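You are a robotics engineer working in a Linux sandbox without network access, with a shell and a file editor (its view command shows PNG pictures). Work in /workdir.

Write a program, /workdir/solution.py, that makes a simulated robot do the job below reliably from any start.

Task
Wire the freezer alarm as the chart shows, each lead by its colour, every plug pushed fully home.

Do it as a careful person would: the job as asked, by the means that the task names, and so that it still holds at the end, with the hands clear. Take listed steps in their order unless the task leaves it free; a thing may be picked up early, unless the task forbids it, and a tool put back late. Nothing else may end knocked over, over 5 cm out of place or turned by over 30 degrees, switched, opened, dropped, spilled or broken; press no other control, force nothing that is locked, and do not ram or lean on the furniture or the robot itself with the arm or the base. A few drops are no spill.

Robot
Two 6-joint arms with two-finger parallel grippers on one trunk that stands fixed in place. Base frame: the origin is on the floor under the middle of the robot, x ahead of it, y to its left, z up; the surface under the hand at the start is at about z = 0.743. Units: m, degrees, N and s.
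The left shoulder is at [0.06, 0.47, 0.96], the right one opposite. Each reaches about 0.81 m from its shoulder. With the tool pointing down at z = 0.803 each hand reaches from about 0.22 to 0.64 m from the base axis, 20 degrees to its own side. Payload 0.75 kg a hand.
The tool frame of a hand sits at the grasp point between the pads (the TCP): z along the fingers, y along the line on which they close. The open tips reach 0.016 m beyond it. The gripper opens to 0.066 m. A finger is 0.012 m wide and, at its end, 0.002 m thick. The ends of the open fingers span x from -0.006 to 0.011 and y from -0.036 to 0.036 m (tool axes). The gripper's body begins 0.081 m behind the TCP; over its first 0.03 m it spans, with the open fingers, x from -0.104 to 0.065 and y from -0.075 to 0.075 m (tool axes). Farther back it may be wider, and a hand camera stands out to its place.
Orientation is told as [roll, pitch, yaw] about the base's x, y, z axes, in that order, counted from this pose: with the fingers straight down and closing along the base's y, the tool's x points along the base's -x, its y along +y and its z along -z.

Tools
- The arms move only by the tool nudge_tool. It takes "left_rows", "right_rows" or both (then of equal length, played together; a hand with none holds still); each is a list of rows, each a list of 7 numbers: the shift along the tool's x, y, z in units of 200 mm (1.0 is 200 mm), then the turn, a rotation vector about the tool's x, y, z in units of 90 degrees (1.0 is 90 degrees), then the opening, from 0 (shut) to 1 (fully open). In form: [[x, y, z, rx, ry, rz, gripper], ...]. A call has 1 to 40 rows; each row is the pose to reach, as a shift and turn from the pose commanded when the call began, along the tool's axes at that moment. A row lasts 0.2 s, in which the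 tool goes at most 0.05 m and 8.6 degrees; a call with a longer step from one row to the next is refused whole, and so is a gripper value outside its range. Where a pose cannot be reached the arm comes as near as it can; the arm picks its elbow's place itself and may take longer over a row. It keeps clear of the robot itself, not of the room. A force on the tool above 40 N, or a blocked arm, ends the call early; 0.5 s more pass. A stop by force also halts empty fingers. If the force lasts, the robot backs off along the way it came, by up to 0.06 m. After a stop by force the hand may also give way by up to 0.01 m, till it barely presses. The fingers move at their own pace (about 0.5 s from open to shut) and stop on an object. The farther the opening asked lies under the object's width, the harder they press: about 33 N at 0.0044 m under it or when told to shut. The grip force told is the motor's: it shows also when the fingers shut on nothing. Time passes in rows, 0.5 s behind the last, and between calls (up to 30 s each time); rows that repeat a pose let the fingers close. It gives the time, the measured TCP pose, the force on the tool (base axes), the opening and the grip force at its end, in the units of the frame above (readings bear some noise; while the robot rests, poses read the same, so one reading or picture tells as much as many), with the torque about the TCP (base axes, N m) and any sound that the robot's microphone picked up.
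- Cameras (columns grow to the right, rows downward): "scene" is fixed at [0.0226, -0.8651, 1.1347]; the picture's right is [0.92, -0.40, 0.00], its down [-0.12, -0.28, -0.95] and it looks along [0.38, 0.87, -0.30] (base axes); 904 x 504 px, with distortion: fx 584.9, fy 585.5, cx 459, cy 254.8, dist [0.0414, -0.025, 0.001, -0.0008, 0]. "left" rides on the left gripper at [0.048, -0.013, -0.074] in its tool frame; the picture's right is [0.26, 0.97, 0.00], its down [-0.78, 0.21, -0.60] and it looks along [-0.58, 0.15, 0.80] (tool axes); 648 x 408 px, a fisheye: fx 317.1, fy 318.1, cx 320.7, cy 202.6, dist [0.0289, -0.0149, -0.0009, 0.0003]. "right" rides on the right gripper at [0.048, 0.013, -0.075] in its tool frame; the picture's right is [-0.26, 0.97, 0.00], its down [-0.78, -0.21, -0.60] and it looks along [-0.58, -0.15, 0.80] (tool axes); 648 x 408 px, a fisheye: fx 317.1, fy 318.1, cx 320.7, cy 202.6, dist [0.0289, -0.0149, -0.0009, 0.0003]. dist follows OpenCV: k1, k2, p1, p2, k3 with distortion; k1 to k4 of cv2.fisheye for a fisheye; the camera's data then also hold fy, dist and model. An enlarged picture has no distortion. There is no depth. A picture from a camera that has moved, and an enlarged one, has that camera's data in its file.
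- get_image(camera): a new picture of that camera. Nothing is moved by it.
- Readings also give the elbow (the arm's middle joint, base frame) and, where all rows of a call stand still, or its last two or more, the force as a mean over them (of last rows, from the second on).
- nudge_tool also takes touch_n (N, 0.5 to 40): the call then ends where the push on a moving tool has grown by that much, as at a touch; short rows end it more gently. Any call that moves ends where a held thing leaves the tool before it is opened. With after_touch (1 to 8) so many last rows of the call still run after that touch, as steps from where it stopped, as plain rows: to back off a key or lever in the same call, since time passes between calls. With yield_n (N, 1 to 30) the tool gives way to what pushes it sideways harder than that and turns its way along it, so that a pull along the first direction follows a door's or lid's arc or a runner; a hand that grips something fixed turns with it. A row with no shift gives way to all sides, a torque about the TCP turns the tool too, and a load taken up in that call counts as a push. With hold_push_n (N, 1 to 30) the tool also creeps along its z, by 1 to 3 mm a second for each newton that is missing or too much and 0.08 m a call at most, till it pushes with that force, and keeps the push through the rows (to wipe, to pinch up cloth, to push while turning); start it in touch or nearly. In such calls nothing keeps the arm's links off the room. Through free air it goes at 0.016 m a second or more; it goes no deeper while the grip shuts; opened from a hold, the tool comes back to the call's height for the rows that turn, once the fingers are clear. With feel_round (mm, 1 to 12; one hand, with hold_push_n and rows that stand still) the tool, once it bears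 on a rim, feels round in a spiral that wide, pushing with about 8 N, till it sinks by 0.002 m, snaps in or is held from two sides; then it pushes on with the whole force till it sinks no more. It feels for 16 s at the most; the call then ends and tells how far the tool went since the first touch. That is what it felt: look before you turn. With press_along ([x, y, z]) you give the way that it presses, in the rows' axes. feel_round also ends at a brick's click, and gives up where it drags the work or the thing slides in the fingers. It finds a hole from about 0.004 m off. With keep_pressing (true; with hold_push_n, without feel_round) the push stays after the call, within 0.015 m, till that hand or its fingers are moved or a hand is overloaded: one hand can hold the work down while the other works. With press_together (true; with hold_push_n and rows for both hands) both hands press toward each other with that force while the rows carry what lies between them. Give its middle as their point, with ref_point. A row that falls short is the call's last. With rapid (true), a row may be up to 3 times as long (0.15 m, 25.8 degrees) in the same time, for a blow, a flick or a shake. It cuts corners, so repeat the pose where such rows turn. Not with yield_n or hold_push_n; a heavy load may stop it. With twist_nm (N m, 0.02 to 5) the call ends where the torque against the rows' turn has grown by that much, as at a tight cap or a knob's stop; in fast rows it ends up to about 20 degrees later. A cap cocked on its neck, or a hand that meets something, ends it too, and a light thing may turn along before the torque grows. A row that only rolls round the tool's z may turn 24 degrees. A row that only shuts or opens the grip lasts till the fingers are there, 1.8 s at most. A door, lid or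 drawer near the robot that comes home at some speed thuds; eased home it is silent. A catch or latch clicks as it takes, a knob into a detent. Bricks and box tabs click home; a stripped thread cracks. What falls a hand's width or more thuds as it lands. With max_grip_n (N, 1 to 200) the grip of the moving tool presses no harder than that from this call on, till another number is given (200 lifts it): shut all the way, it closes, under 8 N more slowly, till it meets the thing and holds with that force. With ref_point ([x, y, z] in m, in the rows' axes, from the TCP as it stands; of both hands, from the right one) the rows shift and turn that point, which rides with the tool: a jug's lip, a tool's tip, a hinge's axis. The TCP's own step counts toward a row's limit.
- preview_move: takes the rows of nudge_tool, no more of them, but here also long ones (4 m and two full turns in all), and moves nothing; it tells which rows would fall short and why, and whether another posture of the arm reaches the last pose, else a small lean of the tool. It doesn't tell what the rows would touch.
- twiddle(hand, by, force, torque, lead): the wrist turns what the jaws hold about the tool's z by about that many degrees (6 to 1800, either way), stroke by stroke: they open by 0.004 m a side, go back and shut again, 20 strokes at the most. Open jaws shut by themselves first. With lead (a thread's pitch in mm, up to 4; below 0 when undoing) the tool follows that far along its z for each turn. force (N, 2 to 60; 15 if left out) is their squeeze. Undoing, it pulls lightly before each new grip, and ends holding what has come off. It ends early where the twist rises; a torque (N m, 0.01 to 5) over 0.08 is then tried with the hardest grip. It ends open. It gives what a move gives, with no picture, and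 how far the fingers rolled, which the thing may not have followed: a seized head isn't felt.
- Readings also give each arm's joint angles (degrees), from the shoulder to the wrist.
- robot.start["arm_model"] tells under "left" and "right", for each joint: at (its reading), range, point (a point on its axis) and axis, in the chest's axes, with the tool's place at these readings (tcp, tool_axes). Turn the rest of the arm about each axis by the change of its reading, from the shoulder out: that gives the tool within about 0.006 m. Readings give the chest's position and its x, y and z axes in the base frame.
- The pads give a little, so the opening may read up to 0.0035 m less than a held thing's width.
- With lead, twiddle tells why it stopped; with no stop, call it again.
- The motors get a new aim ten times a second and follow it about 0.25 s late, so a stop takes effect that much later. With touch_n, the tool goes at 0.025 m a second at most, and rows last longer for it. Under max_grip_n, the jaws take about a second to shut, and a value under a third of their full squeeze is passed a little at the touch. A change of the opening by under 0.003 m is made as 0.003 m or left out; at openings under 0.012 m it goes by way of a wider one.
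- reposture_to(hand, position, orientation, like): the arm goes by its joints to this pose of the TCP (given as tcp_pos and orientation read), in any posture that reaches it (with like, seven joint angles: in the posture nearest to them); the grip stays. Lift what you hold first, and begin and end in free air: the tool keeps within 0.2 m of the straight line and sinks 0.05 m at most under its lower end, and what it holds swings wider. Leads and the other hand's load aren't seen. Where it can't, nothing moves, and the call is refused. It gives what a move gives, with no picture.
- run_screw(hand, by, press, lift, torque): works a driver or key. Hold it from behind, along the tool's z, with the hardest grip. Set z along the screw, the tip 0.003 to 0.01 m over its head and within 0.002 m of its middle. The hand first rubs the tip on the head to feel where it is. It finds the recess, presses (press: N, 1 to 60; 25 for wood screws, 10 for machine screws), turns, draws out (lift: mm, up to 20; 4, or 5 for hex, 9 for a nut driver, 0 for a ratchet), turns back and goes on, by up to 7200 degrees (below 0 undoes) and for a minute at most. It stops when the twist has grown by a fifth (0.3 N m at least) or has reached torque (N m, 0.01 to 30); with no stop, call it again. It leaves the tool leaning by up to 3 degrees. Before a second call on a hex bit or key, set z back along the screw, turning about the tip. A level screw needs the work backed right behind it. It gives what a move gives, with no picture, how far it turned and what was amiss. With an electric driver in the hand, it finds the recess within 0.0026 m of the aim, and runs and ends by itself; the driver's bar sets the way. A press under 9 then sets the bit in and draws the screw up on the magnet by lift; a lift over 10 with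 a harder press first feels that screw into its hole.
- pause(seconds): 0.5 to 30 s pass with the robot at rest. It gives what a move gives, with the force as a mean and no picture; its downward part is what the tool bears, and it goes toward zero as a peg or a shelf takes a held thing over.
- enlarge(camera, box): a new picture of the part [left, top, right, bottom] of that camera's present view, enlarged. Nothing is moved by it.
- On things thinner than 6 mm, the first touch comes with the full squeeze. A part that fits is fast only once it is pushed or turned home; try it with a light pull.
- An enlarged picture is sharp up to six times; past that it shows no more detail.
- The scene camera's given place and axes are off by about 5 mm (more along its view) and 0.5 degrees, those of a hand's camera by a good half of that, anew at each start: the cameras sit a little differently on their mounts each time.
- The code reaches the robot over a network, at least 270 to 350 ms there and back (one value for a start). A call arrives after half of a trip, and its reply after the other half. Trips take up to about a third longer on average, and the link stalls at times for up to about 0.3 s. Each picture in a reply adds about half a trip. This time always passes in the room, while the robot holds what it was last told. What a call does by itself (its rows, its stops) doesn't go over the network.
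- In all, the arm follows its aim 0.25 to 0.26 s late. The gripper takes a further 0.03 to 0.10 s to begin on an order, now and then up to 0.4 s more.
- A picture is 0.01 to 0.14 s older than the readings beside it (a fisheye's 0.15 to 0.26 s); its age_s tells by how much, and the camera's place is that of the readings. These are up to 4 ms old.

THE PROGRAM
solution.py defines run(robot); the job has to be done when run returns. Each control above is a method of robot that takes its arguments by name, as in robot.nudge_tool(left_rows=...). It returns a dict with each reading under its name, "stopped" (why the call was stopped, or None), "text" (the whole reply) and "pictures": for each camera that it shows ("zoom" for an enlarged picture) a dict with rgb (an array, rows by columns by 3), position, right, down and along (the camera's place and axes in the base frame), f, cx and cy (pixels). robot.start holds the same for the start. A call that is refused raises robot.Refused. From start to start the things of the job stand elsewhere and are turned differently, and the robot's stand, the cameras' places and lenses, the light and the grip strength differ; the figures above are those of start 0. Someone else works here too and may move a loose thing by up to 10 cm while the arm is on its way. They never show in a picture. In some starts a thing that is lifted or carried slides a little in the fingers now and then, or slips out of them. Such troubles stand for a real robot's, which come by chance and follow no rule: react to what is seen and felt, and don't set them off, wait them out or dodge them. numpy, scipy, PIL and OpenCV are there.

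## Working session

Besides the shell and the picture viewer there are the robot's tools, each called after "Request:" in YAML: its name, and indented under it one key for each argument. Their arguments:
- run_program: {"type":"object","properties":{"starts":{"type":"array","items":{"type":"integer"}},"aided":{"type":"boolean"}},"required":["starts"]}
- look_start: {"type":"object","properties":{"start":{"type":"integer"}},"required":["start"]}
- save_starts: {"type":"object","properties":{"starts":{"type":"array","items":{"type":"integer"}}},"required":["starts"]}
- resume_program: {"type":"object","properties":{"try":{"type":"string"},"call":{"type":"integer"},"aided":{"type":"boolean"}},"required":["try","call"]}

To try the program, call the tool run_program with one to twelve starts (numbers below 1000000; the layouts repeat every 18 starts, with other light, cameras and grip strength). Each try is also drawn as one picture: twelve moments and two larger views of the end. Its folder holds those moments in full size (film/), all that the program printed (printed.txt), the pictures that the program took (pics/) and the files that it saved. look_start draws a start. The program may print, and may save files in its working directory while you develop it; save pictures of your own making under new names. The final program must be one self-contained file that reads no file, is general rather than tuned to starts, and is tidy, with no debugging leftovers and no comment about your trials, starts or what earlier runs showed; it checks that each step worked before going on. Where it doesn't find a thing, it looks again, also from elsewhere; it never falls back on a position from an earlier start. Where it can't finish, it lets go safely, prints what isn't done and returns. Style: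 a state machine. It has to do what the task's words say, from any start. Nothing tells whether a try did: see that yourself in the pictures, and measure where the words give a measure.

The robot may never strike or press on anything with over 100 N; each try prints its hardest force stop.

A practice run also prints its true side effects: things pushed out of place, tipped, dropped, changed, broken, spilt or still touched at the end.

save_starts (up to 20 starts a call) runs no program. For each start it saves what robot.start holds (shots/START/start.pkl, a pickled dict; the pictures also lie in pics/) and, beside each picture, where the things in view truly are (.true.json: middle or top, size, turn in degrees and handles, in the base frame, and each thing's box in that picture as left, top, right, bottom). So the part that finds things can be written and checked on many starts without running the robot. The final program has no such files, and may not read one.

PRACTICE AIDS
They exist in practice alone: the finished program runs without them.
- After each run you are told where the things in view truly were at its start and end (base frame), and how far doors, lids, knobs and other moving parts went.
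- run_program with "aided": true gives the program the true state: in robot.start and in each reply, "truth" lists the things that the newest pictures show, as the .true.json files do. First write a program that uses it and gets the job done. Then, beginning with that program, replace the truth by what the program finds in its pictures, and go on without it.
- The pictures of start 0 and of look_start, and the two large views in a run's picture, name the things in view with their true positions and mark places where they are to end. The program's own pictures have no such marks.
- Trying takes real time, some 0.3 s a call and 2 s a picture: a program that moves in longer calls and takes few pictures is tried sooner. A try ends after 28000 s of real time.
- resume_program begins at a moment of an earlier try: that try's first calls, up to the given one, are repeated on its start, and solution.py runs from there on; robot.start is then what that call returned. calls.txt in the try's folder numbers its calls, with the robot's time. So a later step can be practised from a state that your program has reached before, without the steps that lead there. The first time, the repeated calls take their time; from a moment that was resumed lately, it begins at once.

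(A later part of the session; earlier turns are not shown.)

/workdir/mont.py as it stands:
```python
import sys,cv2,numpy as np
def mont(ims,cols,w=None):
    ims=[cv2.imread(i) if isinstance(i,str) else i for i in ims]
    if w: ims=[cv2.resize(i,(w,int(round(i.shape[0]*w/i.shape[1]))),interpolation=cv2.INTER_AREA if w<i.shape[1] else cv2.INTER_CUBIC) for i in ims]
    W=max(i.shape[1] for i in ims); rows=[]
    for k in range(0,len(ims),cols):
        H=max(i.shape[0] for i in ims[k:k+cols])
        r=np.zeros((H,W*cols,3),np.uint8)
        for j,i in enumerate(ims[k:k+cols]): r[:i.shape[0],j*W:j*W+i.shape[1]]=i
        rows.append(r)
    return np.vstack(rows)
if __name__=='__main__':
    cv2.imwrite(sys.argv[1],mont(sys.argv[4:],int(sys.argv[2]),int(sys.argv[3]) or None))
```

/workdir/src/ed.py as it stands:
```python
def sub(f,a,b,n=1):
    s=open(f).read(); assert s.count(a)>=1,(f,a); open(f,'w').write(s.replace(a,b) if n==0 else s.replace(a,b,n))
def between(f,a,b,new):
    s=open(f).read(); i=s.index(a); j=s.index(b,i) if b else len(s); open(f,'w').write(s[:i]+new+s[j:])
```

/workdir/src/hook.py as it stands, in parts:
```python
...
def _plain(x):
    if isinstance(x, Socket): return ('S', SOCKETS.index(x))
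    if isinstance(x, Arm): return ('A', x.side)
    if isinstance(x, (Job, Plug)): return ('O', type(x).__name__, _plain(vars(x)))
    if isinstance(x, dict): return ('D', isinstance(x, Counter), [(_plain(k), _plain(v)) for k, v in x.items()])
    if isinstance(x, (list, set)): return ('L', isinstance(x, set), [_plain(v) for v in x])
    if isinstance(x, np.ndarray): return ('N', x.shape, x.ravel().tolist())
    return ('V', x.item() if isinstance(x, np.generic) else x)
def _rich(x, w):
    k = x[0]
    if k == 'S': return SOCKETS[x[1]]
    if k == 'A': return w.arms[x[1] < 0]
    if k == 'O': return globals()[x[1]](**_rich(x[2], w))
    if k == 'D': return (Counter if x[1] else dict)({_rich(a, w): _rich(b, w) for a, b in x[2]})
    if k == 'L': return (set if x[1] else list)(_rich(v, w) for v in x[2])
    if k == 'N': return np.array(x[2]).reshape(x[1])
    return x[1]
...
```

```bash
cd /workdir/src; python3 - <<'E'
from ed import *
sub('hook.py',"if isinstance(x, (Job, Plug)):","if isinstance(x, (Job, Plug, Fit)):")
sub('hook.py',"    if isinstance(x, np.ndarray): return ('N'","    if isinstance(x, tuple): return ('T', [_plain(v) for v in x])\n    if isinstance(x, np.ndarray): return ('N'")
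sub('hook.py',"    if k == 'N': return","    if k == 'T': return tuple(_rich(v, w) for v in x[1])\n    if k == 'N': return")
E
cd ../runs/025_start6; sed -n '/^#55 /,/^#90 /p' printed.txt | cut -c1-200; ls fit_00[6-9]* ; ls pics | sed -n 40,70p
```

```text
#55 red (-263,185) 124deg s1.21; (-156,-300) -84deg s1.20;
#55 orange (-266,-132) -100deg s1.25; (-154,464) 76deg s1.14;
#55 yellow (-160,346) 84deg s1.19; (-134,-78) -84deg s1.17;
#55 green (-95,264) 92deg s1.17; (-48,-232) -92deg s1.17;
#55 purple (-118,-400) -100deg s1.14; (-37,90) 68deg s1.12;
#55 STATE choose
#55 JOB purple [-37.   90.5] 68.00 -> the alarm's BELL left tilt 18.00 roll -24.00 along -14.60 cost 42.29 
#55 STATE grasp
#59 plug purple support 0.95 filled 1.00 moved [ 0.69 -1.05  0.5  -0.    4.28 -2.5 ]
#61 plug purple support 0.91 filled 1.00 moved [ 0.97 -0.35 -0.24  0.   -2.05  0.72]
#62   descend 13 [-0.93  0.69  0.9  -0.58  0.4   0.55] plug z 0.73
#63   descend 6 [-0.02  1.67  1.43 -0.9   0.18  0.54] plug z 0.73
#64   descend 0 [ 0.46 -0.16  0.   -0.17  0.01  0.42] plug z 0.73
#67 plug purple support 0.82 filled 1.00 moved [ 1.77  0.29 -1.   -0.   -2.14  0.36]
#67 held: tips at [-15.43  -0.2    0.56] tilt 15.86 width 11.50
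#67 STATE carry
#72 plug purple support 0.99 filled 0.96 moved [ 1.    0.51 -0.68 -0.   -2.53 -0.07]
#72 held: tips at [-16.35  -0.53   1.97] tilt 13.33 width 11.50
carry: too little of the thing is in view
#72 STATE recover
#72 STATE lay_down
#78 STATE scan
#87 red (-264,186) 124deg s1.25; (-158,-299) -84deg s1.21;
#87 orange (-266,-132) -100deg s1.25; (-154,466) 76deg s1.13;
#87 yellow (-162,348) 84deg s1.20; (-134,-77) -84deg s1.18;
#87 green (-96,265) 92deg s1.18; (-48,-231) -92deg s1.17;
#87 purple (-120,-392) -100deg s1.16; (-117,68) 44deg s1.16;
#87 STATE choose
#87 JOB purple [-117.    68.5] 44.00 -> the alarm's BELL left tilt 30.00 roll 0.00 along -13.48 cost 22.34 
#87 STATE grasp
#91 plug purple support 0.86 filled 1.00 moved [ 0.76 -0.38 -1.36  0.    0.91 -0.22]
#93 plug purple support 0.72 filled 1.00 moved [-0.29  0.61  0.03  0.   -0.59  0.2 ]
#94   descend 13 [-0.54 -0.31  0.2  -0.36  0.6   0.53] plug z -1.25
#95   descend 6 [ 0.57  1.16  2.67 -0.66  0.49  0.84] plug z -1.25
#96   descend 0 [-0.28 -0.67 -0.23  0.29  0.2  -0.19] plug z -1.25
#99 plug purple support 0.90 filled 1.00 moved [ 0.34  0.39 -0.41 -0.   -0.63  0.23]
#99 held: tips at [-12.35  -0.34  -2.95] tilt 29.37 width 11.50
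#99 STATE carry
#104 plug purple support 0.96 filled 0.90 moved [ 0.51 -0.05  0.04  0.   -1.1  -0.59]
#104 held: tips at [-12.92  -0.08  -2.74] tilt 28.28 width 11.50
carry: too little of the thing is in view
#104 STATE recover
#104 STATE lay_down
#110 STATE scan
#119 red (-264,186) 124deg s1.26; (-156,-300) -84deg s1.21;
#119 orange (-264,-132) -100deg s1.25; (-154,464) 76deg s1.14;
#119 yellow (-162,346) 84deg s1.20; (-136,-77) -84deg s1.18;
#119 green (-96,265) 92deg s1.19; (-48,-232) -92deg s1.16;
#119 purple (-118,-395) -92deg s1.15; (-116,18) 20deg s1.14;
#119 STATE choose
#119 JOB purple [-116.   18.] 20.00 -> the alarm's BELL right tilt 36.00 roll 0.00 along -13.54 cost 40.00 SPOT [-96.   0.] 0
#119 STATE grasp
#123 plug purple support 0.80 filled 1.00 moved [ 3.05 -3.21 -0.24  0.    0.06 -5.25]
#125 plug purple support 0.63 filled 1.00 moved [-1.45  0.    0.84  0.    0.76 -0.04]
#126   descend 13 [ 0.8   0.23  1.43  0.48 -0.61  0.04] plug z 0.80
#127   descend 6 [ 0.09 -0.04  0.67  0.48 -0.71  0.05] plug z 0.80
#128   descend 0 [ 0.85  0.85 -0.5   0.48 -0.72  0.05] plug z 0.80
#131 plug purple support 0.74 filled 1.00 moved [ 1.14 -0.01 -0.75 -0.    1.    0.64]
#131 held: tips at [-12.87   0.16  -2.54] tilt 36.99 width 11.80
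#131 STATE lay_down
#134 STATE scan
#143 red (-263,186) 124deg s1.24; (-158,-300) -84deg s1.21;
#143 orange (-265,-131) -100deg s1.25; (-154,464) 76deg s1.14;
#143 yellow (-162,345) 84deg s1.19; (-134,-77) -84deg s1.18;
#143 green (-94,264) 92deg s1.18; (-48,-232) -92deg s1.17;
#143 purple (-118,-395) -92deg s1.16; (-112,10) 12deg s1.13;
#143 STATE choose
#143 JOB purple [-111.5    9.5] 12.00 -> the alarm's BELL left tilt 30.00 roll 0.00 along -13.48 cost 21.47 
#143 STATE grasp
#147 plug purple support 0.84 filled 1.00 moved [ 3.98 -0.15 -3.65 -0.   -1.53 -0.57]
#149 plug purple support 0.78 filled 1.00 moved [-1.83 -0.24  1.47 -0.    1.03  0.07]
#150   descend 13 [ 0.33  1.24  1.06 -0.04 -0.3  -0.09] plug z -2.36
#151   descend 6 [ 0.76  0.92  0.15 -0.09 -0.21 -0.18] plug z -2.36
#152   descend 0 [ 1.14 -2.31 -2.67  0.12 -0.32 -0.  ] plug z -2.36
#155 plug purple support 0.73 filled 1.00 moved [ 1.31  0.7  -1.59  0.    2.74  1.18]
#155 held: tips at [-13.2   -0.43  -2.54] tilt 32.73 width 11.50
#155 STATE carry
#160 plug purple support 0.92 filled 0.92 moved [ 1.49  0.58  0.01 -0.   -2.9  -0.08]
#160 held: tips at [-14.78  -0.6   -1.81] tilt 29.84 width 11.50
carry: too little of the thing is in view
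#160 STATE recover
#160 STATE lay_down
#166 STATE scan
#175 red (-264,186) 124deg s1.26; (-156,-300) -84deg s1.20;
#175 orange (-265,-132) -100deg s1.25; (-154,464) 76deg s1.14;
#175 yellow (-162,346) 84deg s1.20; (-134,-78) -84deg s1.18;
#175 green (-96,265) 92deg s1.19; (-47,-232) -92deg s1.17;
#175 purple (-116,-400) -84deg s1.15; (-114,19) 20deg s1.12;
#175 STATE choose
#175 JOB green [ -47.  -232.5] -92.00 -> the BLACK FREEZER box right tilt 24.00 roll 16.00 along -14.50 cost 22.31 
#175 STATE grasp
#179 plug green support 0.91 filled 0.98 moved [ 5.48  0.4  -3.65  0.   -5.05  0.96]
#181 plug green support 0.85 filled 0.84 moved [-0.29 -0.21  2.11 -0.    1.15  0.34]
#182   descend 13 [ 0.92  0.12  1.69  0.09 -0.9  -0.61] plug z -2.52
#183   descend 6 [ 0.23 -0.75  0.17  0.32 -0.01 -0.16] plug z -2.52
#184   descend 0 [ 0.12 -0.74 -5.55 -0.28  0.6  -0.1 ] plug z -2.52
#187 plug green support 1.00 filled 0.85 moved [ 0.13 -0.35 -2.34  0.    2.71 -0.49]
#187 held: tips at [-13.43   0.23   0.08] tilt 26.71 width 11.50
#187 STATE carry
#192 plug green support 0.99 filled 1.00 moved [ 1.11 -0.74 -0.31 -0.   -2.39 -0.71]
#192 held: tips at [-14.52   0.56   0.99] tilt 24.32 width 11.50
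#192 labels -180 support 1.00 moved [ 0.47  1.22  0.75 -0.01 -0.    0.01]
#192 TIP [-20.38  -0.92  -1.43] was [-21.01   0.73  -0.96] angles [-2.48 -0.13]
#192 STATE align
#193   step -17 [-17.37  -0.33  -1.73] aim [0. 0.]
#194   step -14 [-14.26  -0.38  -1.01] aim [0. 0.]
#195   step -11.50 [-11.14   0.64  -0.83] aim [0. 0.]
#196   step -9 [-8.65  0.56 -0.94] aim [0. 0.]
#197 plug green support 0.96 filled 1.00 moved [-0.17 -0.74  0.05 -0.    0.45 -0.73]
#197 held: tips at [-14.35   0.56   0.83] tilt 24.77 width 11.50
#197 labels -180 support 0.99 moved [0.22 0.65 0.31 0.   0.   0.  ]
#197 TIP [-8.74  1.56 -0.46] was [-8.83  0.99 -0.84] angles [0.14 0.21]
align: the plug has slid in the fingers
#197 STATE recover
#197 STATE lay_down
#203 STATE scan
#212 red (-262,185) 124deg s1.25; (-158,-300) -84deg s1.20;
#212 orange (-266,-132) -100deg s1.25; (-154,464) 76deg s1.14;
#212 yellow (-162,347) 84deg s1.19; (-136,-78) -84deg s1.18;
#212 green (-94,238) 76deg s1.19; (-111,-188) -20deg s1.15;
#212 purple (-116,-398) -84deg s1.16; (-111,16) 12deg s1.11;
#212 STATE choose
#212 JOB green [-111. -188.] -20.00 -> the BLACK FREEZER box right tilt 30.00 roll 0.00 along -13.48 cost 4.70 
#212 STATE grasp
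#216 plug green support 0.81 filled 1.00 moved [ 2.8   1.17 -2.99 -0.   -1.73  3.07]
#218 plug green support 0.79 filled 1.00 moved [-1.82  0.32  1.98 -0.    0.92 -0.21]
#219   descend 13 [-0.08 -0.32  1.61  0.35 -0.84 -0.21] plug z -1.25
#220   descend 6 [ 1.19 -0.26  0.06  0.74 -0.87 -0.54] plug z -1.25
#221   descend 0 [ 0.06  1.95 -2.31 -0.76 -0.7  -0.35] plug z -1.25
#224 plug green support 0.97 filled 1.00 moved [ 0.63 -0.39 -1.54  0.    1.55 -0.34]
#224 held: tips at [-12.55   0.31  -2.3 ] tilt 31.55 width 11.50
#224 STATE carry
#229 plug green support 0.94 filled 1.00 moved [ 0.78 -0.7  -0.19 -0.   -1.03 -0.49]
#229 held: tips at [-13.37   0.59  -1.88] tilt 30.52 width 11.50
#229 labels -180 support 0.99 moved [ 0.12  0.73  0.48 -0.    0.   -0.  ]
#229 TIP [-21.88  -2.35  -0.81] was [-22.53  -1.27  -0.4 ] angles [-1.01 -0.46]
#229 STATE align
#230   step -17 [-17.29  -1.08  -0.79] aim [0. 0.]
#231   step -14 [-14.31   0.47  -0.44] aim [0. 0.]
#232   step -11.50 [-11.59  -0.46  -0.45] aim [0. 0.]
#233   step -9 [-9.14  0.25 -0.17] aim [0. 0.]
#234 plug green support 0.98 filled 1.00 moved [-0.04 -0.67  0.02 -0.    0.03 -0.39]
#234 held: tips at [-13.33   0.58  -1.91] tilt 30.55 width 11.50
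#234 labels -180 support 0.99 moved [ 0.07  0.39  0.18 -0.    0.    0.  ]
#234 TIP [-9.44  0.85 -0.02] was [-9.46  0.45 -0.33] angles [-0.25  0.15]
#235   step -6.50 [-6.54  0.22  0.32] aim [0. 0.]
#236   step -4 [-3.92  0.65 -1.34] aim [0. 0.]
#237   step -1.80 [-0.86  1.45  0.76] aim [0. 0.]
#238   step 2.50 [2.14 1.03 0.06] aim [0. 0.]
#239 plug green support 0.79 filled 1.00 moved [-3.   -0.11  1.29  0.    3.68 -0.89]
#239 held: tips at [-10.09  -0.05  -3.86] tilt 34.23 width 11.50
#239 labels -180 support 1.00 moved [ 0.14  0.35  0.23 -0.01  0.    0.01]
#239 TIP [-0.96  1.43  0.33] was [ 2.15  0.98 -0.  ] angles [ 3.48 -0.22]
#239 STATE push
#240   push 2.00 [0.88 0.01 0.86] F 7.23 w 11.50 
#241   push 2.00 [0.84 0.03 0.91] F 10.21 w 11.50 
#242   push 4.00 [1.96 0.1  0.55] F 10.25 w 11.50 
#243   push 6.00 [ 2.78 -0.24  0.65] F 11.32 w 11.50 
#244   push 8.00 [ 3.5  -0.29  0.89] F 11.08 w 11.50 
#245   push 10.00 [ 3.75 -0.29  0.94] F 12.99 w 11.50 
#246   push 12.00 [ 7.44 -0.64  1.51] F 9.26 w 11.80 
#247   push 12.00 [ 7.54 -0.5   1.25] F 20.27 w 11.50 
#248   push 14.00 [ 9.71 -0.37  1.12] F 12.73 w 11.50 
#249   push 14.00 [ 9.82 -0.23  1.02] F 22.35 w 11.50 
#250   reply ['heard: snap']
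#250   push 16.00 [12.63 -0.83  0.71] F 11.98 w 11.50 snap
#251   push 16.00 [13.97 -0.38  0.61] F 13.27 w 11.50 
#252   push 18.00 [14.67 -0.45  0.15] F 16.38 w 11.50 
#252 STATE release
#255 STATE check
#256 labels -180 support 1.00 moved [ 0.08  0.61  0.21  0.    0.   -0.  ]
#256 plug green support 0.62 filled 1.00 moved [ 3.17 -0.03  0.    0.    0.    0.35]
#256 SEATED the BLACK FREEZER box [ 1.17 -0.03  0.    0.    0.    0.35]
#256 STATE scan
#265 red (-263,185) 124deg s1.24; (-158,-300) -84deg s1.21;
#265 orange (-266,-132) -100deg s1.25; (-154,466) 76deg s1.14;
#265 yellow (-162,348) 84deg s1.20;
#265 green (-98,230) 68deg s1.16;
#265 purple (-115,-396) -84deg s1.15; (-112,16) 12deg s1.13;
#265 STATE choose
#265 JOB green [-98.5 230.5] 68.00 -> the alarm's A left tilt 30.00 roll 0.00 along -13.48 cost 4.70 
#265 STATE grasp
#269 plug green support 0.94 filled 1.00 moved [ 8.07  1.95 -5.57  0.   -4.84  3.92]
#271 plug green support 0.75 filled 1.00 moved [-4.2  -0.29  4.39 -0.    4.02  0.09]
#272   descend 13 [ 1.4   1.96  2.51 -0.96 -1.02  0.38] plug z -1.75
#273   descend 6 [ 0.88  0.73  0.31 -0.09  0.45 -0.07] plug z -1.75
#274   descend 0 [-0.75  0.09 -0.36  0.44  0.63 -0.34] plug z -1.75
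#277 plug green support 1.00 filled 1.00 moved [-0.23  0.25 -0.86 -0.   -0.31 -0.02]
#277 held: tips at [-11.76  -0.25  -2.57] tilt 29.69 width 11.50
#277 STATE carry
#282 plug green support 0.92 filled 1.00 moved [ 0.81  0.35 -0.4   0.   -0.54 -0.12]
#282 held: tips at [-12.59  -0.38  -2.06] tilt 29.16 width 11.50
carry: too little of the thing is in view
#282 STATE recover
#282 STATE lay_down
#288 STATE scan
#297 red (-264,186) 124deg s1.26; (-158,-300) -84deg s1.21;
#297 orange (-265,-132) -100deg s1.25; (-156,465) 76deg s1.13;
#297 yellow (-162,346) 84deg s1.20; (-136,-78) -84deg s1.18;
#297 green (-112,104) 4deg s1.10;
#297 purple (-116,-397) -84deg s1.17; (-113,19) 20deg s1.12;
#297 STATE choose
#297 JOB green [-112.5  104.5] 4.00 -> the alarm's A left tilt 30.00 roll 0.00 along -13.48 cost 4.70 
#297 STATE grasp
#301 plug green support 0.94 filled 1.00 moved [ 4.55  2.89 -4.87  0.   -2.97  4.02]
#303 plug green support 0.78 filled 1.00 moved [-2.23 -0.28  2.55 -0.    2.14 -0.2 ]
#304   descend 13 [-0.22  0.47  0.41 -0.12 -0.2  -0.24] plug z -2.65
#305   descend 6 [ 1.28  0.3   0.05 -0.13 -0.01 -0.24] plug z -2.65
#306   descend 0 [-0.48 -2.22 -1.72  0.03 -0.12 -0.33] plug z -2.65
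#309 plug green support 0.79 filled 1.00 moved [-0.97  0.12 -1.14  0.    0.73 -0.78]
#309 held: tips at [-10.97  -0.27  -2.5 ] tilt 30.73 width 11.50
#309 STATE carry
#314 plug green support 0.88 filled 1.00 moved [ 0.95  0.26 -0.44 -0.   -0.76 -0.93]
#314 held: tips at [-11.94  -0.45  -1.9 ] tilt 29.96 width 11.50
carry: too little of the thing is in view
#314 STATE recover
#314 STATE lay_down
#320 STATE scan
#329 red (-265,186) 124deg s1.26; (-158,-300) -84deg s1.21;
#329 orange (-266,-132) -100deg s1.25; (-154,464) 76deg s1.14;
#329 yellow (-164,346) 84deg s1.20; (-136,-78) -84deg s1.18;
#329 green (-112,103) 4deg s1.12;
#329 purple (-116,-398) -84deg s1.15; (-112,18) 20deg s1.12;
#329 STATE choose
#329 JOB green [-112.  103.] 4.00 -> the alarm's A left tilt 12.00 roll 0.00 along -13.57 cost 40.00 SPOT [-96. 100.] 0
#329 STATE grasp
#333 plug green support 0.96 filled 1.00 moved [ 0.95  2.52 -4.77  0.   -4.7   3.15]
#335 plug green support 0.98 filled 1.00 moved [-0.25  0.16  1.79  0.    2.6  -0.06]
#336   descend 13 [-0.25 -0.27  0.82 -0.32 -0.07 -0.03] plug z -3.52
#337   descend 6 [ 1.74  0.27  0.35 -0.41  0.21  0.06] plug z -3.52
#338   descend 0 [ 0.06 -0.58 -2.49 -0.28  0.19  0.15] plug z -3.52
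#341 plug green support 1.00 filled 1.00 moved [-0.36  0.31 -1.34 -0.    0.85  0.04]
#341 held: tips at [-12.53  -0.3   -3.81] tilt 12.85 width 11.50
#341 STATE lay_down
#344 STATE scan
#353 red (-264,186) 124deg s1.25; (-158,-300) -84deg s1.21;
#353 orange (-264,-131) -100deg s1.25; (-154,466) 76deg s1.14;
#353 yellow (-162,346) 84deg s1.20; (-134,-77) -84deg s1.17;
#353 green (-112,102) 12deg s1.13;
#353 purple (-116,-398) -84deg s1.15; (-114,20) 20deg s1.12;
#353 STATE choose
#353 JOB green [-112.   102.5] 12.00 -> the alarm's A left tilt 30.00 roll 0.00 along -13.48 cost 4.70 
#353 STATE grasp
#357 plug green support 0.96 filled 1.00 moved [ 4.21  0.46 -4.83  0.   -2.5  -2.21]
#359 plug green support 0.78 filled 1.00 moved [-1.36 -0.85  2.64 -0.    1.52  0.08]
#360   descend 13 [ 0.68  0.71  0.62 -0.26  0.12  0.09] plug z -2.49
#361   descend 6 [ 0.72 -1.56 -0.86 -0.4   0.21  0.01] plug z -2.49
#362   descend 0 [-0.38 -1.66 -1.79 -0.49  0.2   0.17] plug z -2.49
#365 plug green support 0.81 filled 1.00 moved [-1.25  0.17 -1.    0.    0.25 -0.58]
#365 held: tips at [-10.72  -0.28  -2.54] tilt 30.25 width 11.50
#365 STATE carry
#370 plug green support 0.90 filled 1.00 moved [ 0.93  0.34 -0.49 -0.   -0.6  -0.68]
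#370 held: tips at [-11.67  -0.48  -1.93] tilt 29.65 width 11.50
carry: too little of the thing is in view
#370 STATE recover
#370 STATE lay_down
#376 STATE scan
#385 red (-264,186) 124deg s1.25; (-158,-300) -84deg s1.21;
#385 orange (-266,-132) -100deg s1.25; (-154,464) 76deg s1.15;
#385 yellow (-162,346) 84deg s1.20; (-136,-78) -84deg s1.18;
#385 green (-111,103) 4deg s1.11;
#385 purple (-116,-398) -84deg s1.16; (-112,20) 20deg s1.12;
#385 STATE choose
#385 JOB purple [-115.5 -397.5] -84.00 -> the BELL box right tilt 30.00 roll 0.00 along -13.48 cost 7.24 
#385 STATE grasp
#389 plug purple support 0.93 filled 1.00 moved [ 1.49 -0.53 -2.24  0.   -2.27 -0.29]
< truncated lines 267-563 >
...11.21 -1.05  0.23] F 15.26 w 11.50 
#696   push 14.00 [11.39 -1.18  0.06] F 13.83 w 11.50 
#696 STATE release
#699 STATE check
#700 labels -380 support 0.99 moved [ 0.55  0.58  0.36 -0.02 -0.    0.01]
#700 plug red support 0.44 filled 1.00 moved [ 3.   -0.06  0.   -0.    0.    0.12]
check: the red plug is not where it was expected
#700 STATE recover
#701 STATE scan
#709 red (-248,35) 108deg s1.16;
#709 orange (-266,-132) -100deg s1.25; (-154,466) 76deg s1.14;
#709 yellow (-107,50) 20deg s1.13;
#709 green (-148,150) 52deg s1.10;
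#709 purple (-176,97) 60deg s1.13;
#709 STATE choose
#709 JOB red [-248.5   35. ] 108.00 -> the alarm's DC IN right tilt 30.00 roll 0.00 along -13.48 cost 21.70 
#709 STATE grasp
#714 plug red support 0.77 filled 1.00 moved [ 2.77 -1.13 -0.8   0.    0.52 -3.03]
#716 plug red support 0.88 filled 1.00 moved [-1.37  0.64  1.18  0.    1.55 -0.1 ]
#717   descend 13 [ 1.22  1.26  1.59  0.04 -0.36  0.17] plug z 0.90
#718   descend 6 [ 0.38  0.41  1.13 -0.06 -0.24  0.17] plug z 0.90
#719   descend 0 [-1.94 -1.8  -2.69  0.17 -0.44  0.26] plug z 0.90
#722 plug red support 1.00 filled 1.00 moved [-6.29 -0.43 -4.26  0.   -2.27 -1.43]
#722 held: tips at [-5.66  0.28  0.99] tilt 27.72 width 11.80
grasp: the red plug sits badly in the fingers
#722 STATE recover
#722 STATE lay_down
#728 STATE scan
#737 red (-166,-28) 84deg s1.13;
#737 orange (-264,-132) -108deg s1.24; (-154,464) 76deg s1.14;
#737 yellow (-106,50) 20deg s1.14;
#737 green (-144,154) 44deg s1.06;
#737 purple (-176,98) 60deg s1.14;
#737 STATE choose
#737 JOB red [-166.   -27.5] 84.00 -> the alarm's DC IN right tilt 30.00 roll 0.00 along -13.48 cost 6.15 
#737 STATE grasp
#741 plug red support 0.93 filled 1.00 moved [ 0.01  0.89 -3.14  0.   -0.82 -0.45]
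#743 plug red support 0.92 filled 1.00 moved [-1.37  0.29  2.06 -0.    0.57  0.01]
#744   descend 13 [ 0.23 -0.29  0.91 -0.12 -0.67 -0.16] plug z -1.15
#745   descend 6 [ 0.6   0.28  0.97 -0.17 -0.55 -0.07] plug z -1.15
#746   descend 0 [-0.87 -1.52 -1.74 -0.07 -0.75 -0.07] plug z -1.15
#749 plug red support 1.00 filled 1.00 moved [-2.53 -0.16 -1.16 -0.    1.84  0.53]
#749 held: tips at [-9.36  0.25 -2.65] tilt 31.84 width 11.50
#749 STATE carry
#754 plug red support 0.98 filled 1.00 moved [ 0.87 -0.35 -0.52  0.   -0.7   0.83]
#754 held: tips at [-10.25   0.5   -2.  ] tilt 31.14 width 11.80
#754 labels -90 support 0.94 moved [ 0.21  0.68  0.35  0.   -0.01 -0.  ]
#754 TIP [-20.62  -1.49  -1.09] was [-21.27  -0.66  -0.35] angles [-0.77  0.47]
#754 STATE align
#755   step -17 [-16.77  -0.15  -1.62] aim [0. 0.]
#756   step -14 [-13.39   0.22  -1.14] aim [0. 0.]
#757   step -11.50 [-11.45  -0.1   -0.9 ] aim [0. 0.]
#758   step -9 [-9.28 -0.15 -0.42] aim [0. 0.]
#759 plug red support 0.89 filled 1.00 moved [-0.48 -0.25  0.22  0.    0.67  0.58]
#759 held: tips at [-9.75  0.35 -2.33] tilt 31.81 width 11.50
#759 labels -90 support 0.96 moved [ 0.15  0.44  0.23 -0.   -0.01 -0.01]
#759 TIP [-10.12   0.32  -0.18] was [-9.71  0.01 -0.39] angles [ 0.52 -0.09]
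#760   step -6.50 [-6.54  0.67 -0.92] aim [0. 0.]
#761   step -4 [-4.56  0.75 -0.44] aim [0. 0.]
#762   step -1.80 [-1.94  0.46  0.18] aim [0. 0.]
#763   step 2.50 [ 1.99  0.45 -0.48] aim [0. 0.]
#764 plug red support 0.91 filled 1.00 moved [ 0.25 -0.36 -0.12 -0.   -0.37  0.49]
#764 held: tips at [-10.01   0.44  -2.15] tilt 31.44 width 11.50
#764 labels -90 support 0.94 moved [ 0.12  0.43  0.34  0.02 -0.01 -0.02]
#764 TIP [ 2.29  0.3  -0.63] was [ 2.01  0.43 -0.46] angles [ 0.26 -0.12]
#764 STATE push
#765   push 2.00 [3.71 0.17 0.58] F 7.88 w 11.50 
#766   push 4.00 [3.81 0.16 0.68] F 8.94 w 11.50 
#767   push 6.00 [ 6.24 -0.53 -0.59] F 5.17 w 11.50 
#768   push 6.00 [ 6.27 -0.53 -0.67] F 15.70 w 11.50 
#769   push 8.00 [ 7.13 -0.56 -0.36] F 6.97 w 11.50 
#770   push 10.00 [ 7.42 -0.49 -0.6 ] F 16.24 w 11.50 
#771   push 12.00 [ 9.14 -0.69 -0.77] F 9.37 w 11.50 
#772   push 12.00 [ 9.16 -0.61 -0.76] F 16.87 w 11.50 
#773   reply ['heard: snap']
#773   push 14.00 [11.5  -0.95 -0.3 ] F 9.84 w 11.50 snap
#774   push 14.00 [11.99 -0.62 -0.5 ] F 12.30 w 11.50 
#775   push 16.00 [11.91 -0.73 -0.49] F 15.43 w 11.50 
#775 STATE release
#778 STATE check
#779 labels -90 support 0.95 moved [-0.07  0.45  0.31  0.03 -0.01 -0.02]
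#779 plug red support 0.81 filled 1.00 moved [ 3.29  0.21 -0.   -0.   -0.   -0.21]
#779 SEATED the alarm's DC IN [ 1.29  0.21 -0.   -0.   -0.   -0.21]
#779 STATE scan
#788 orange (-264,-130) -108deg s1.23; (-154,464) 76deg s1.14;
#788 yellow (-106,51) 20deg s1.13;
#788 green (-144,154) 52deg s1.05;
#788 purple (-176,97) 60deg s1.13;
#788 STATE choose
#788 JOB orange [-154.5  463.5] 76.00 -> the LAMP box left tilt 30.00 roll 0.00 along -13.48 cost 8.04 
#788 STATE grasp
#792 plug orange support 0.94 filled 1.00 moved [-2.91  2.31 -0.44  0.    2.11  3.76]
#794 plug orange support 0.93 filled 1.00 moved [-0.42  0.23 -0.01 -0.   -1.14  0.07]
#795   descend 13 [ 0.35  0.84  0.82  0.05  0.1  -0.1 ] plug z -0.20
#796   descend 6 [ 0.62  0.09  0.09  0.18 -0.01 -0.02] plug z -0.20
#797   descend 0 [ 0.35  0.2   0.65  0.21 -0.02  0.05] plug z -0.20
#800 plug orange support 0.95 filled 1.00 moved [ 2.23  0.14 -0.39  0.   -2.44 -0.72]
#800 held: tips at [-14.33  -0.32  -2.5 ] tilt 27.56 width 11.50
#800 STATE carry
#805 plug orange support 0.93 filled 1.00 moved [-1.19  0.41  0.4   0.    2.34  0.94]
#805 held: tips at [-13.02  -0.19  -3.44] tilt 29.90 width 11.50
#805 labels 360 support 0.96 moved [-0.35  0.84 -0.21  0.03  0.    0.01]
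#805 TIP [-23.59   0.23  -1.11] was [-22.74   0.4   -1.26] angles [2.08 2.11]
#805 STATE align
#806   step -17 [-17.93  -0.13  -0.52] aim [0. 0.]
#807   step -14 [-14.4    0.64  -1.07] aim [0. 0.]
#808   step -11.50 [-12.15   0.17  -0.35] aim [0. 0.]
#809   step -9 [-9.06  0.66  0.06] aim [0. 0.]
#810 plug orange support 0.81 filled 1.00 moved [ 0.66  0.51 -0.22 -0.   -1.2   0.46]
#810 held: tips at [-13.74  -0.4   -2.93] tilt 28.70 width 11.50
#810 labels 360 support 0.98 moved [-0.35  1.28 -0.5   0.02 -0.    0.01]
#810 TIP [-8.09  0.74 -0.15] was [-8.73  1.21 -0.51] angles [-1.26 -0.74]
#811   step -6.50 [-6.11  0.05 -0.29] aim [0. 0.]
#812   step -4 [-3.47 -0.79 -0.58] aim [0. 0.]
#813   step -1.80 [-1.72 -0.44 -0.41] aim [0. 0.]
#814   step 2.50 [2.8  0.05 0.36] aim [0. 0.]
#815 plug orange support 0.91 filled 1.00 moved [-1.07  0.33  0.36  0.    1.4   0.81]
#815 held: tips at [-12.59  -0.15  -3.61] tilt 30.10 width 11.50
#815 labels 360 support 0.85 moved [-0.02  0.77  0.28 -0.01 -0.01  0.  ]
#815 TIP [ 1.16  0.44 -0.11] was [ 2.56 -0.01  0.69] angles [-0.19 -0.33]
#815 STATE push
#816   push 2.00 [2.34 0.6  0.26] F 6.26 w 11.50 
#817   push 4.00 [3.54 0.76 0.16] F 6.70 w 11.50 
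#818   push 6.00 [3.78 0.67 0.26] F 11.44 w 11.50 
#819   push 8.00 [6.75 0.54 1.62] F 5.57 w 11.50 
#820   push 8.00 [8.29 0.48 1.75] F 12.26 w 11.50 
#821   push 8.00 [8.71 0.47 1.42] F 14.36 w 11.50 
#822   push 10.00 [10.67  0.46  1.51] F 9.51 w 11.50 
#823   push 10.00 [10.77  0.36  1.58] F 17.68 w 11.50 
#824   push 12.00 [12.1   0.44  1.27] F 11.23 w 11.50 
#825   push 14.00 [12.12  0.33  1.22] F 21.41 w 11.50 
#826   reply ['heard: snap']
#826   push 16.00 [13.98  0.35  1.22] F 12.28 w 11.50 snap
#827   push 16.00 [15.76  0.32  0.87] F 12.91 w 11.50 
#828   push 16.00 [16.05  0.32  0.78] F 16.17 w 11.50 
#828 STATE release
#831 STATE check
#832 labels 360 support 0.94 moved [ 0.02  0.74  0.07  0.01 -0.01 -0.  ]
#832 plug orange support 0.63 filled 1.00 moved [ 3.56  0.4   0.    0.    0.   -1.42]
#832 SEATED the LAMP box [ 1.56  0.4   0.    0.    0.   -1.42]
#832 STATE scan
#841 orange (-262,-132) -100deg s1.25;
#841 yellow (-104,51) 20deg s1.13;
#841 green (-144,154) 52deg s1.05;
#841 purple (-177,98) 60deg s1.13;
#841 STATE choose
#841 JOB orange [-262.5 -131.5] -100.00 -> the alarm's LAMP right tilt 30.00 roll -16.00 along -14.83 cost 23.89 
#841 STATE grasp
#845 plug orange support 0.93 filled 1.00 moved [-0.84 -0.6  -0.52 -0.    1.32  0.53]
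#847 plug orange support 0.94 filled 1.00 moved [ 0.46 -0.14 -0.15  0.   -0.64  0.34]
#848   descend 13 [-0.11 -0.22  4.03  0.07  0.01  0.09] plug z -0.51
#849   descend 6 [-0.26 -0.2   1.52  0.07  0.01  0.12] plug z -0.51
#850   descend 0 [-0.45 -0.12 -1.89 -0.09  0.33  0.16] plug z -0.51
#853 plug orange support 0.96 filled 1.00 moved [ 1.29 -0.26 -1.54  0.   -1.73  0.13]
#853 held: tips at [-14.6    0.29   0.82] tilt 28.27 width 11.20
grasp: the orange plug sits badly in the fingers
#853 STATE recover
#853 STATE lay_down
#856 STATE scan
#865 orange (-230,-126) -84deg s1.21;
#865 yellow (-106,50) 20deg s1.14;
#865 green (-144,153) 52deg s1.05;
#865 purple (-176,98) 60deg s1.13;
#865 STATE choose
#865 JOB orange [-230.5 -126. ] -84.00 -> the alarm's LAMP right tilt 30.00 roll -8.00 along -14.18 cost 14.93 
#865 STATE grasp
#869 plug orange support 0.79 filled 1.00 moved [ 0.64 -3.15 -1.16 -0.    0.72 -5.16]
#871 plug orange support 0.90 filled 1.00 moved [-0.82  0.4   0.79  0.    0.22  0.07]
#872   descend 13 [-0.44 -0.3   5.04  0.48 -0.8   0.35] plug z -0.13
#873   descend 6 [ 0.62 -0.29  2.28  0.13  0.03 -0.14] plug z -0.13
#874   descend 0 [-0.32 -0.4  -1.19 -0.22  0.41 -0.24] plug z -0.13
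#877 plug orange support 0.87 filled 1.00 moved [ 1.28 -0.28 -1.1   0.   -1.72 -0.  ]
#877 held: tips at [-13.98   0.27  -0.77] tilt 28.28 width 11.50
#877 STATE carry
#882 plug orange support 0.87 filled 1.00 moved [ 0.47 -0.58 -0.41 -0.    0.12 -0.45]
#882 held: tips at [-14.46   0.46  -0.39] tilt 28.39 width 11.20
#882 labels -45 support 0.98 moved [ 0.31  1.06  0.1  -0.   -0.    0.01]
#882 TIP [-21.91  -2.14  -1.53] was [-22.08  -0.68  -1.  ] angles [ 0.02 -0.28]
#882 STATE align
#883   step -17 [-17.27  -0.73  -2.43] aim [0. 0.]
#884   step -14 [-13.63  -0.3   -0.96] aim [0. 0.]
#885   step -11.50 [-12.58   0.84  -1.18] aim [0. 0.]
#886   step -9 [-8.42  0.59 -0.31] aim [0. 0.]
#887 plug orange support 0.86 filled 1.00 moved [ 0.19 -0.69 -0.28  0.   -0.53 -0.34]
#887 held: tips at [-14.65   0.6    0.02] tilt 27.86 width 11.20
#887 labels -45 support 0.97 moved [ 0.18  0.35  0.06  0.01 -0.01 -0.  ]
#887 TIP [-7.79  1.37 -0.5 ] was [-8.11  0.74 -0.39] angles [-0.52  0.07]
#888   step -6.50 [-6.98  2.5   1.24] aim [0. 0.]
#889   step -4 [-3.47 -0.11 -0.54] aim [0. 0.]
#890   step -1.80 [-1.28 -1.   -1.39] aim [0. 0.]
#891   step 2.50 [2.69 0.17 0.12] aim [0. 0.]
#892 plug orange support 0.77 filled 1.00 moved [ 0.18 -0.23  0.21  0.   -0.74  0.55]
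#892 held: tips at [-14.83   0.37   0.01] tilt 27.12 width 11.20
#892 labels -45 support 0.97 moved [ 0.21  0.44  0.33 -0.01 -0.    0.  ]
#892 TIP [3.01 0.94 0.31] was [2.87 0.36 0.19] angles [-1.22  1.01]
#892 STATE push
#893   push 2.00 [3.13 0.25 1.42] F 7.38 w 11.20 
#894   push 4.00 [5.33 0.07 3.35] F 14.93 w 11.20 
#895   push 4.00 [5.32 0.08 3.45] F 13.77 w 11.20 
#896   push 6.00 [ 8.23 -0.09  1.98] F 4.52 w 11.50 
#897   push 6.00 [ 8.81 -0.07  0.81] F 15.40 w 11.20 
#898   push 8.00 [10.57 -0.29  1.18] F 6.32 w 11.50 
#899   push 8.00 [10.63 -0.16  1.13] F 8.00 w 11.20 
#900   push 10.00 [12.26 -0.35  0.62] F 8.36 w 11.20 
#901   push 10.00 [12.26 -0.46  0.62] F 14.07 w 11.20 
#902   push 12.00 [13.46 -0.24  1.12] F 10.00 w 11.50 
#903   push 14.00 [13.54 -0.16  0.78] F 17.36 w 11.50 
#904   push 16.00 [15.05 -0.25  0.31] F 14.19 w 11.50 
#905   push 16.00 [15.15 -0.33  0.31] F 18.85 w 11.50 
#906   reply ['heard: snap']
#906   push 18.00 [19.41 -0.66  0.3 ] F 14.87 w 11.80 snap
#907   push 18.00 [20.41 -0.71  0.77] F 15.00 w 11.50 
#907 STATE release
#910 STATE check
#911 labels -45 support 0.89 moved [ 0.06  0.32  0.12  0.02 -0.01  0.  ]
#911 plug orange support 0.59 filled 1.00 moved [ 2.85  0.15 -0.   -0.   -0.   -0.01]
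#911 SEATED the alarm's LAMP [ 0.85  0.15 -0.   -0.   -0.   -0.01]
#911 STATE scan
#920 yellow (-106,50) 20deg s1.13;
#920 green (-148,152) 52deg s1.12;
#920 STATE choose
#920 JOB yellow [-105.5   50.5] 20.00 -> the alarm's B left tilt 30.00 roll 0.00 along -13.48 cost 7.86 
#920 STATE grasp
#924 plug yellow support 0.94 filled 1.00 moved [-0.41 -0.66 -0.78 -0.    1.82 -1.64]
#926 plug yellow support 0.91 filled 1.00 moved [ 0.05 -0.47  0.05  0.   -0.34 -0.1 ]
#927   descend 13 [ 0.29 -0.08  0.22 -0.21  0.55 -0.17] plug z -0.37
#928   descend 6 [-1.14  0.64  1.12 -0.25  0.63 -0.27] plug z -0.37
#929   descend 0 [ 0.32 -0.08  0.25 -0.26  0.63 -0.1 ] plug z -0.37
#932 plug yellow support 0.94 filled 1.00 moved [ 2.13  0.43 -0.33  0.   -0.37  0.1 ]
#932 held: tips at [-14.13  -0.4   -3.08] tilt 29.63 width 11.50
#932 STATE carry
#937 plug yellow support 0.89 filled 1.00 moved [-1.85 -0.    0.83  0.    1.21  0.32]
#937 held: tips at [-12.19   0.07  -4.16] tilt 30.84 width 11.50
carry: too little of the thing is in view
#937 STATE recover
#937 STATE lay_down
#943 STATE scan
#952 yellow (-80,82) 28deg s1.09;
#952 green (-144,150) 60deg s1.16;
#952 purple (-153,97) 68deg s1.13;
#952 STATE choose
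#952 JOB green [-144.  150.] 60.00 -> the alarm's A left tilt 30.00 roll 0.00 along -13.48 cost 16.70 
#952 STATE grasp
#956 plug green support 0.81 filled 1.00 moved [ 2.61 -0.81 -3.34  0.    0.05 -3.02]
#958 plug green support 0.62 filled 1.00 moved [-2.64 -0.22  2.05 -0.    1.59  0.51]
#959   descend 13 [ 0.48  0.21  1.03 -0.32 -0.25  0.27] plug z -0.89
#960   descend 6 [-0.5  -0.3  -0.56  0.09  0.13  0.25] plug z -0.89
#961   descend 0 [ 0.27 -0.48 -3.23  0.33  0.12  0.33] plug z -0.89
#964 plug green support 0.97 filled 0.99 moved [ 3.89  0.55 -3.41  0.   -1.7   0.63]
#964 held: tips at [-15.87  -0.38   0.39] tilt 28.29 width 11.20
#964 STATE carry
#969 plug green support 0.95 filled 0.96 moved [ 0.92  0.17 -0.15  0.   -1.47 -0.55]
#969 held: tips at [-16.76  -0.33   0.96] tilt 26.83 width 11.20
carry: too little of the thing is in view
#969 STATE recover
#969 STATE lay_down
#975 STATE scan
DEV LIMIT
Traceback (most recent call last):
  File "solution.py", line 1795, in run
    _pickle.dump(_LOG, open('log.pkl', 'wb')); print('real', round(_time.time() - t), 'cpu', round(_time.process_time()))
    ~~~~~~~~~~~~^^^^^^^^^^^^^^^^^^^^^^^^^^^^^
_pickle.PicklingError: Can't pickle <class '<run_path>.Fit'>: import of module '<run_path>' failed
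fit_0061_P.jpg
fit_0067_P.jpg
fit_0072_P.jpg
fit_0087_map.jpg
fit_0087_table.jpg
fit_0091_P.jpg
fit_0093_P.jpg
fit_0099_P.jpg
050_zoom.png
053_zoom.json
053_zoom.png
055_zoom.json
055_zoom.png
059_zoom.json
059_zoom.png
060_zoom.json
060_zoom.png
063_left.json
063_left.png
065_left.json
065_left.png
067_right.json
067_right.png
070_right.json
070_right.png
075_zoom.json
075_zoom.png
077_zoom.json
077_zoom.png
085_zoom.json
085_zoom.png
091_zoom.json
091_zoom.png
1001_zoom.json
1001_zoom.png
1010_left.json
1010_left.png
1012_left.json
1012_left.png
```

```bash
cd /workdir; python3 mont.py tmp/a.png 3 500 runs/025_start6/fit_0282_P.jpg runs/025_start6/fit_0104_P.jpg runs/025_start6/fit_0805_L.jpg runs/025_start0/fit_0378_L.jpg runs/025_start6/fit_0882_L.jpg runs/025_start6/fit_0700_P.jpg; grep -E "fingers|calibration" runs/025_start6/printed.txt | cut -c1-200 | head -9
```

```text
#10 fingers 0.99 [-1.09 -3.78  4.34  0.1   0.02 -0.19]
#12 calibration left [538.86  -4.39 790.19] -1.43 [ 0.03  0.04  0.09  0.03 -0.01 -0.02] [ 0.01 -0.04 -0.06 -1.14 -1.02 -1.23] worst 0.05
#14 calibration left [529.02 -11.51 788.28] -3.46 [-0.1   0.38  0.08  0.05  0.01  0.01] [ 0.02  0.06  0.3  -1.8  -2.34  0.68] worst 0.21
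#16 calibration left [529.18 -12.78 788.89] -3.40 [ 0.53  0.4  -0.4  -0.18 -0.02  0.02] [ 0.02  0.26  0.28 -2.11 -2.35  0.94] worst 0.35
#18 calibration left [529.73 -11.26 791.82] -3.40 [ 0.64  0.65 -0.47  0.03  0.06  0.02] [ 0.02  0.03  0.38 -1.82 -1.95  0.87] worst 0.64
#21 calibration left [529.7  -11.55 791.74] -3.38 [ 0.55  0.38 -0.53 -0.03  0.07  0.02] [ 0.02 -0.03  0.39 -1.87 -1.89  0.91] worst 0.66
#23 calibration left [529.52 -11.52 792.1 ] -3.42 [ 0.12  0.51 -1.03  0.02  0.07  0.02] [ 0.02  0.11  0.4  -1.86 -1.9   0.95] worst 0.69
#25 calibration left [529.84 -12.08 792.38] -3.56 [ 0.63  0.39 -0.52  0.06  0.13  0.02] [ 0.02  0.22  0.17 -1.84 -1.83  1.09] worst 0.92
#28 fingers 1.00 [-3.74  1.59  2.98  0.09  0.1   0.06]
```

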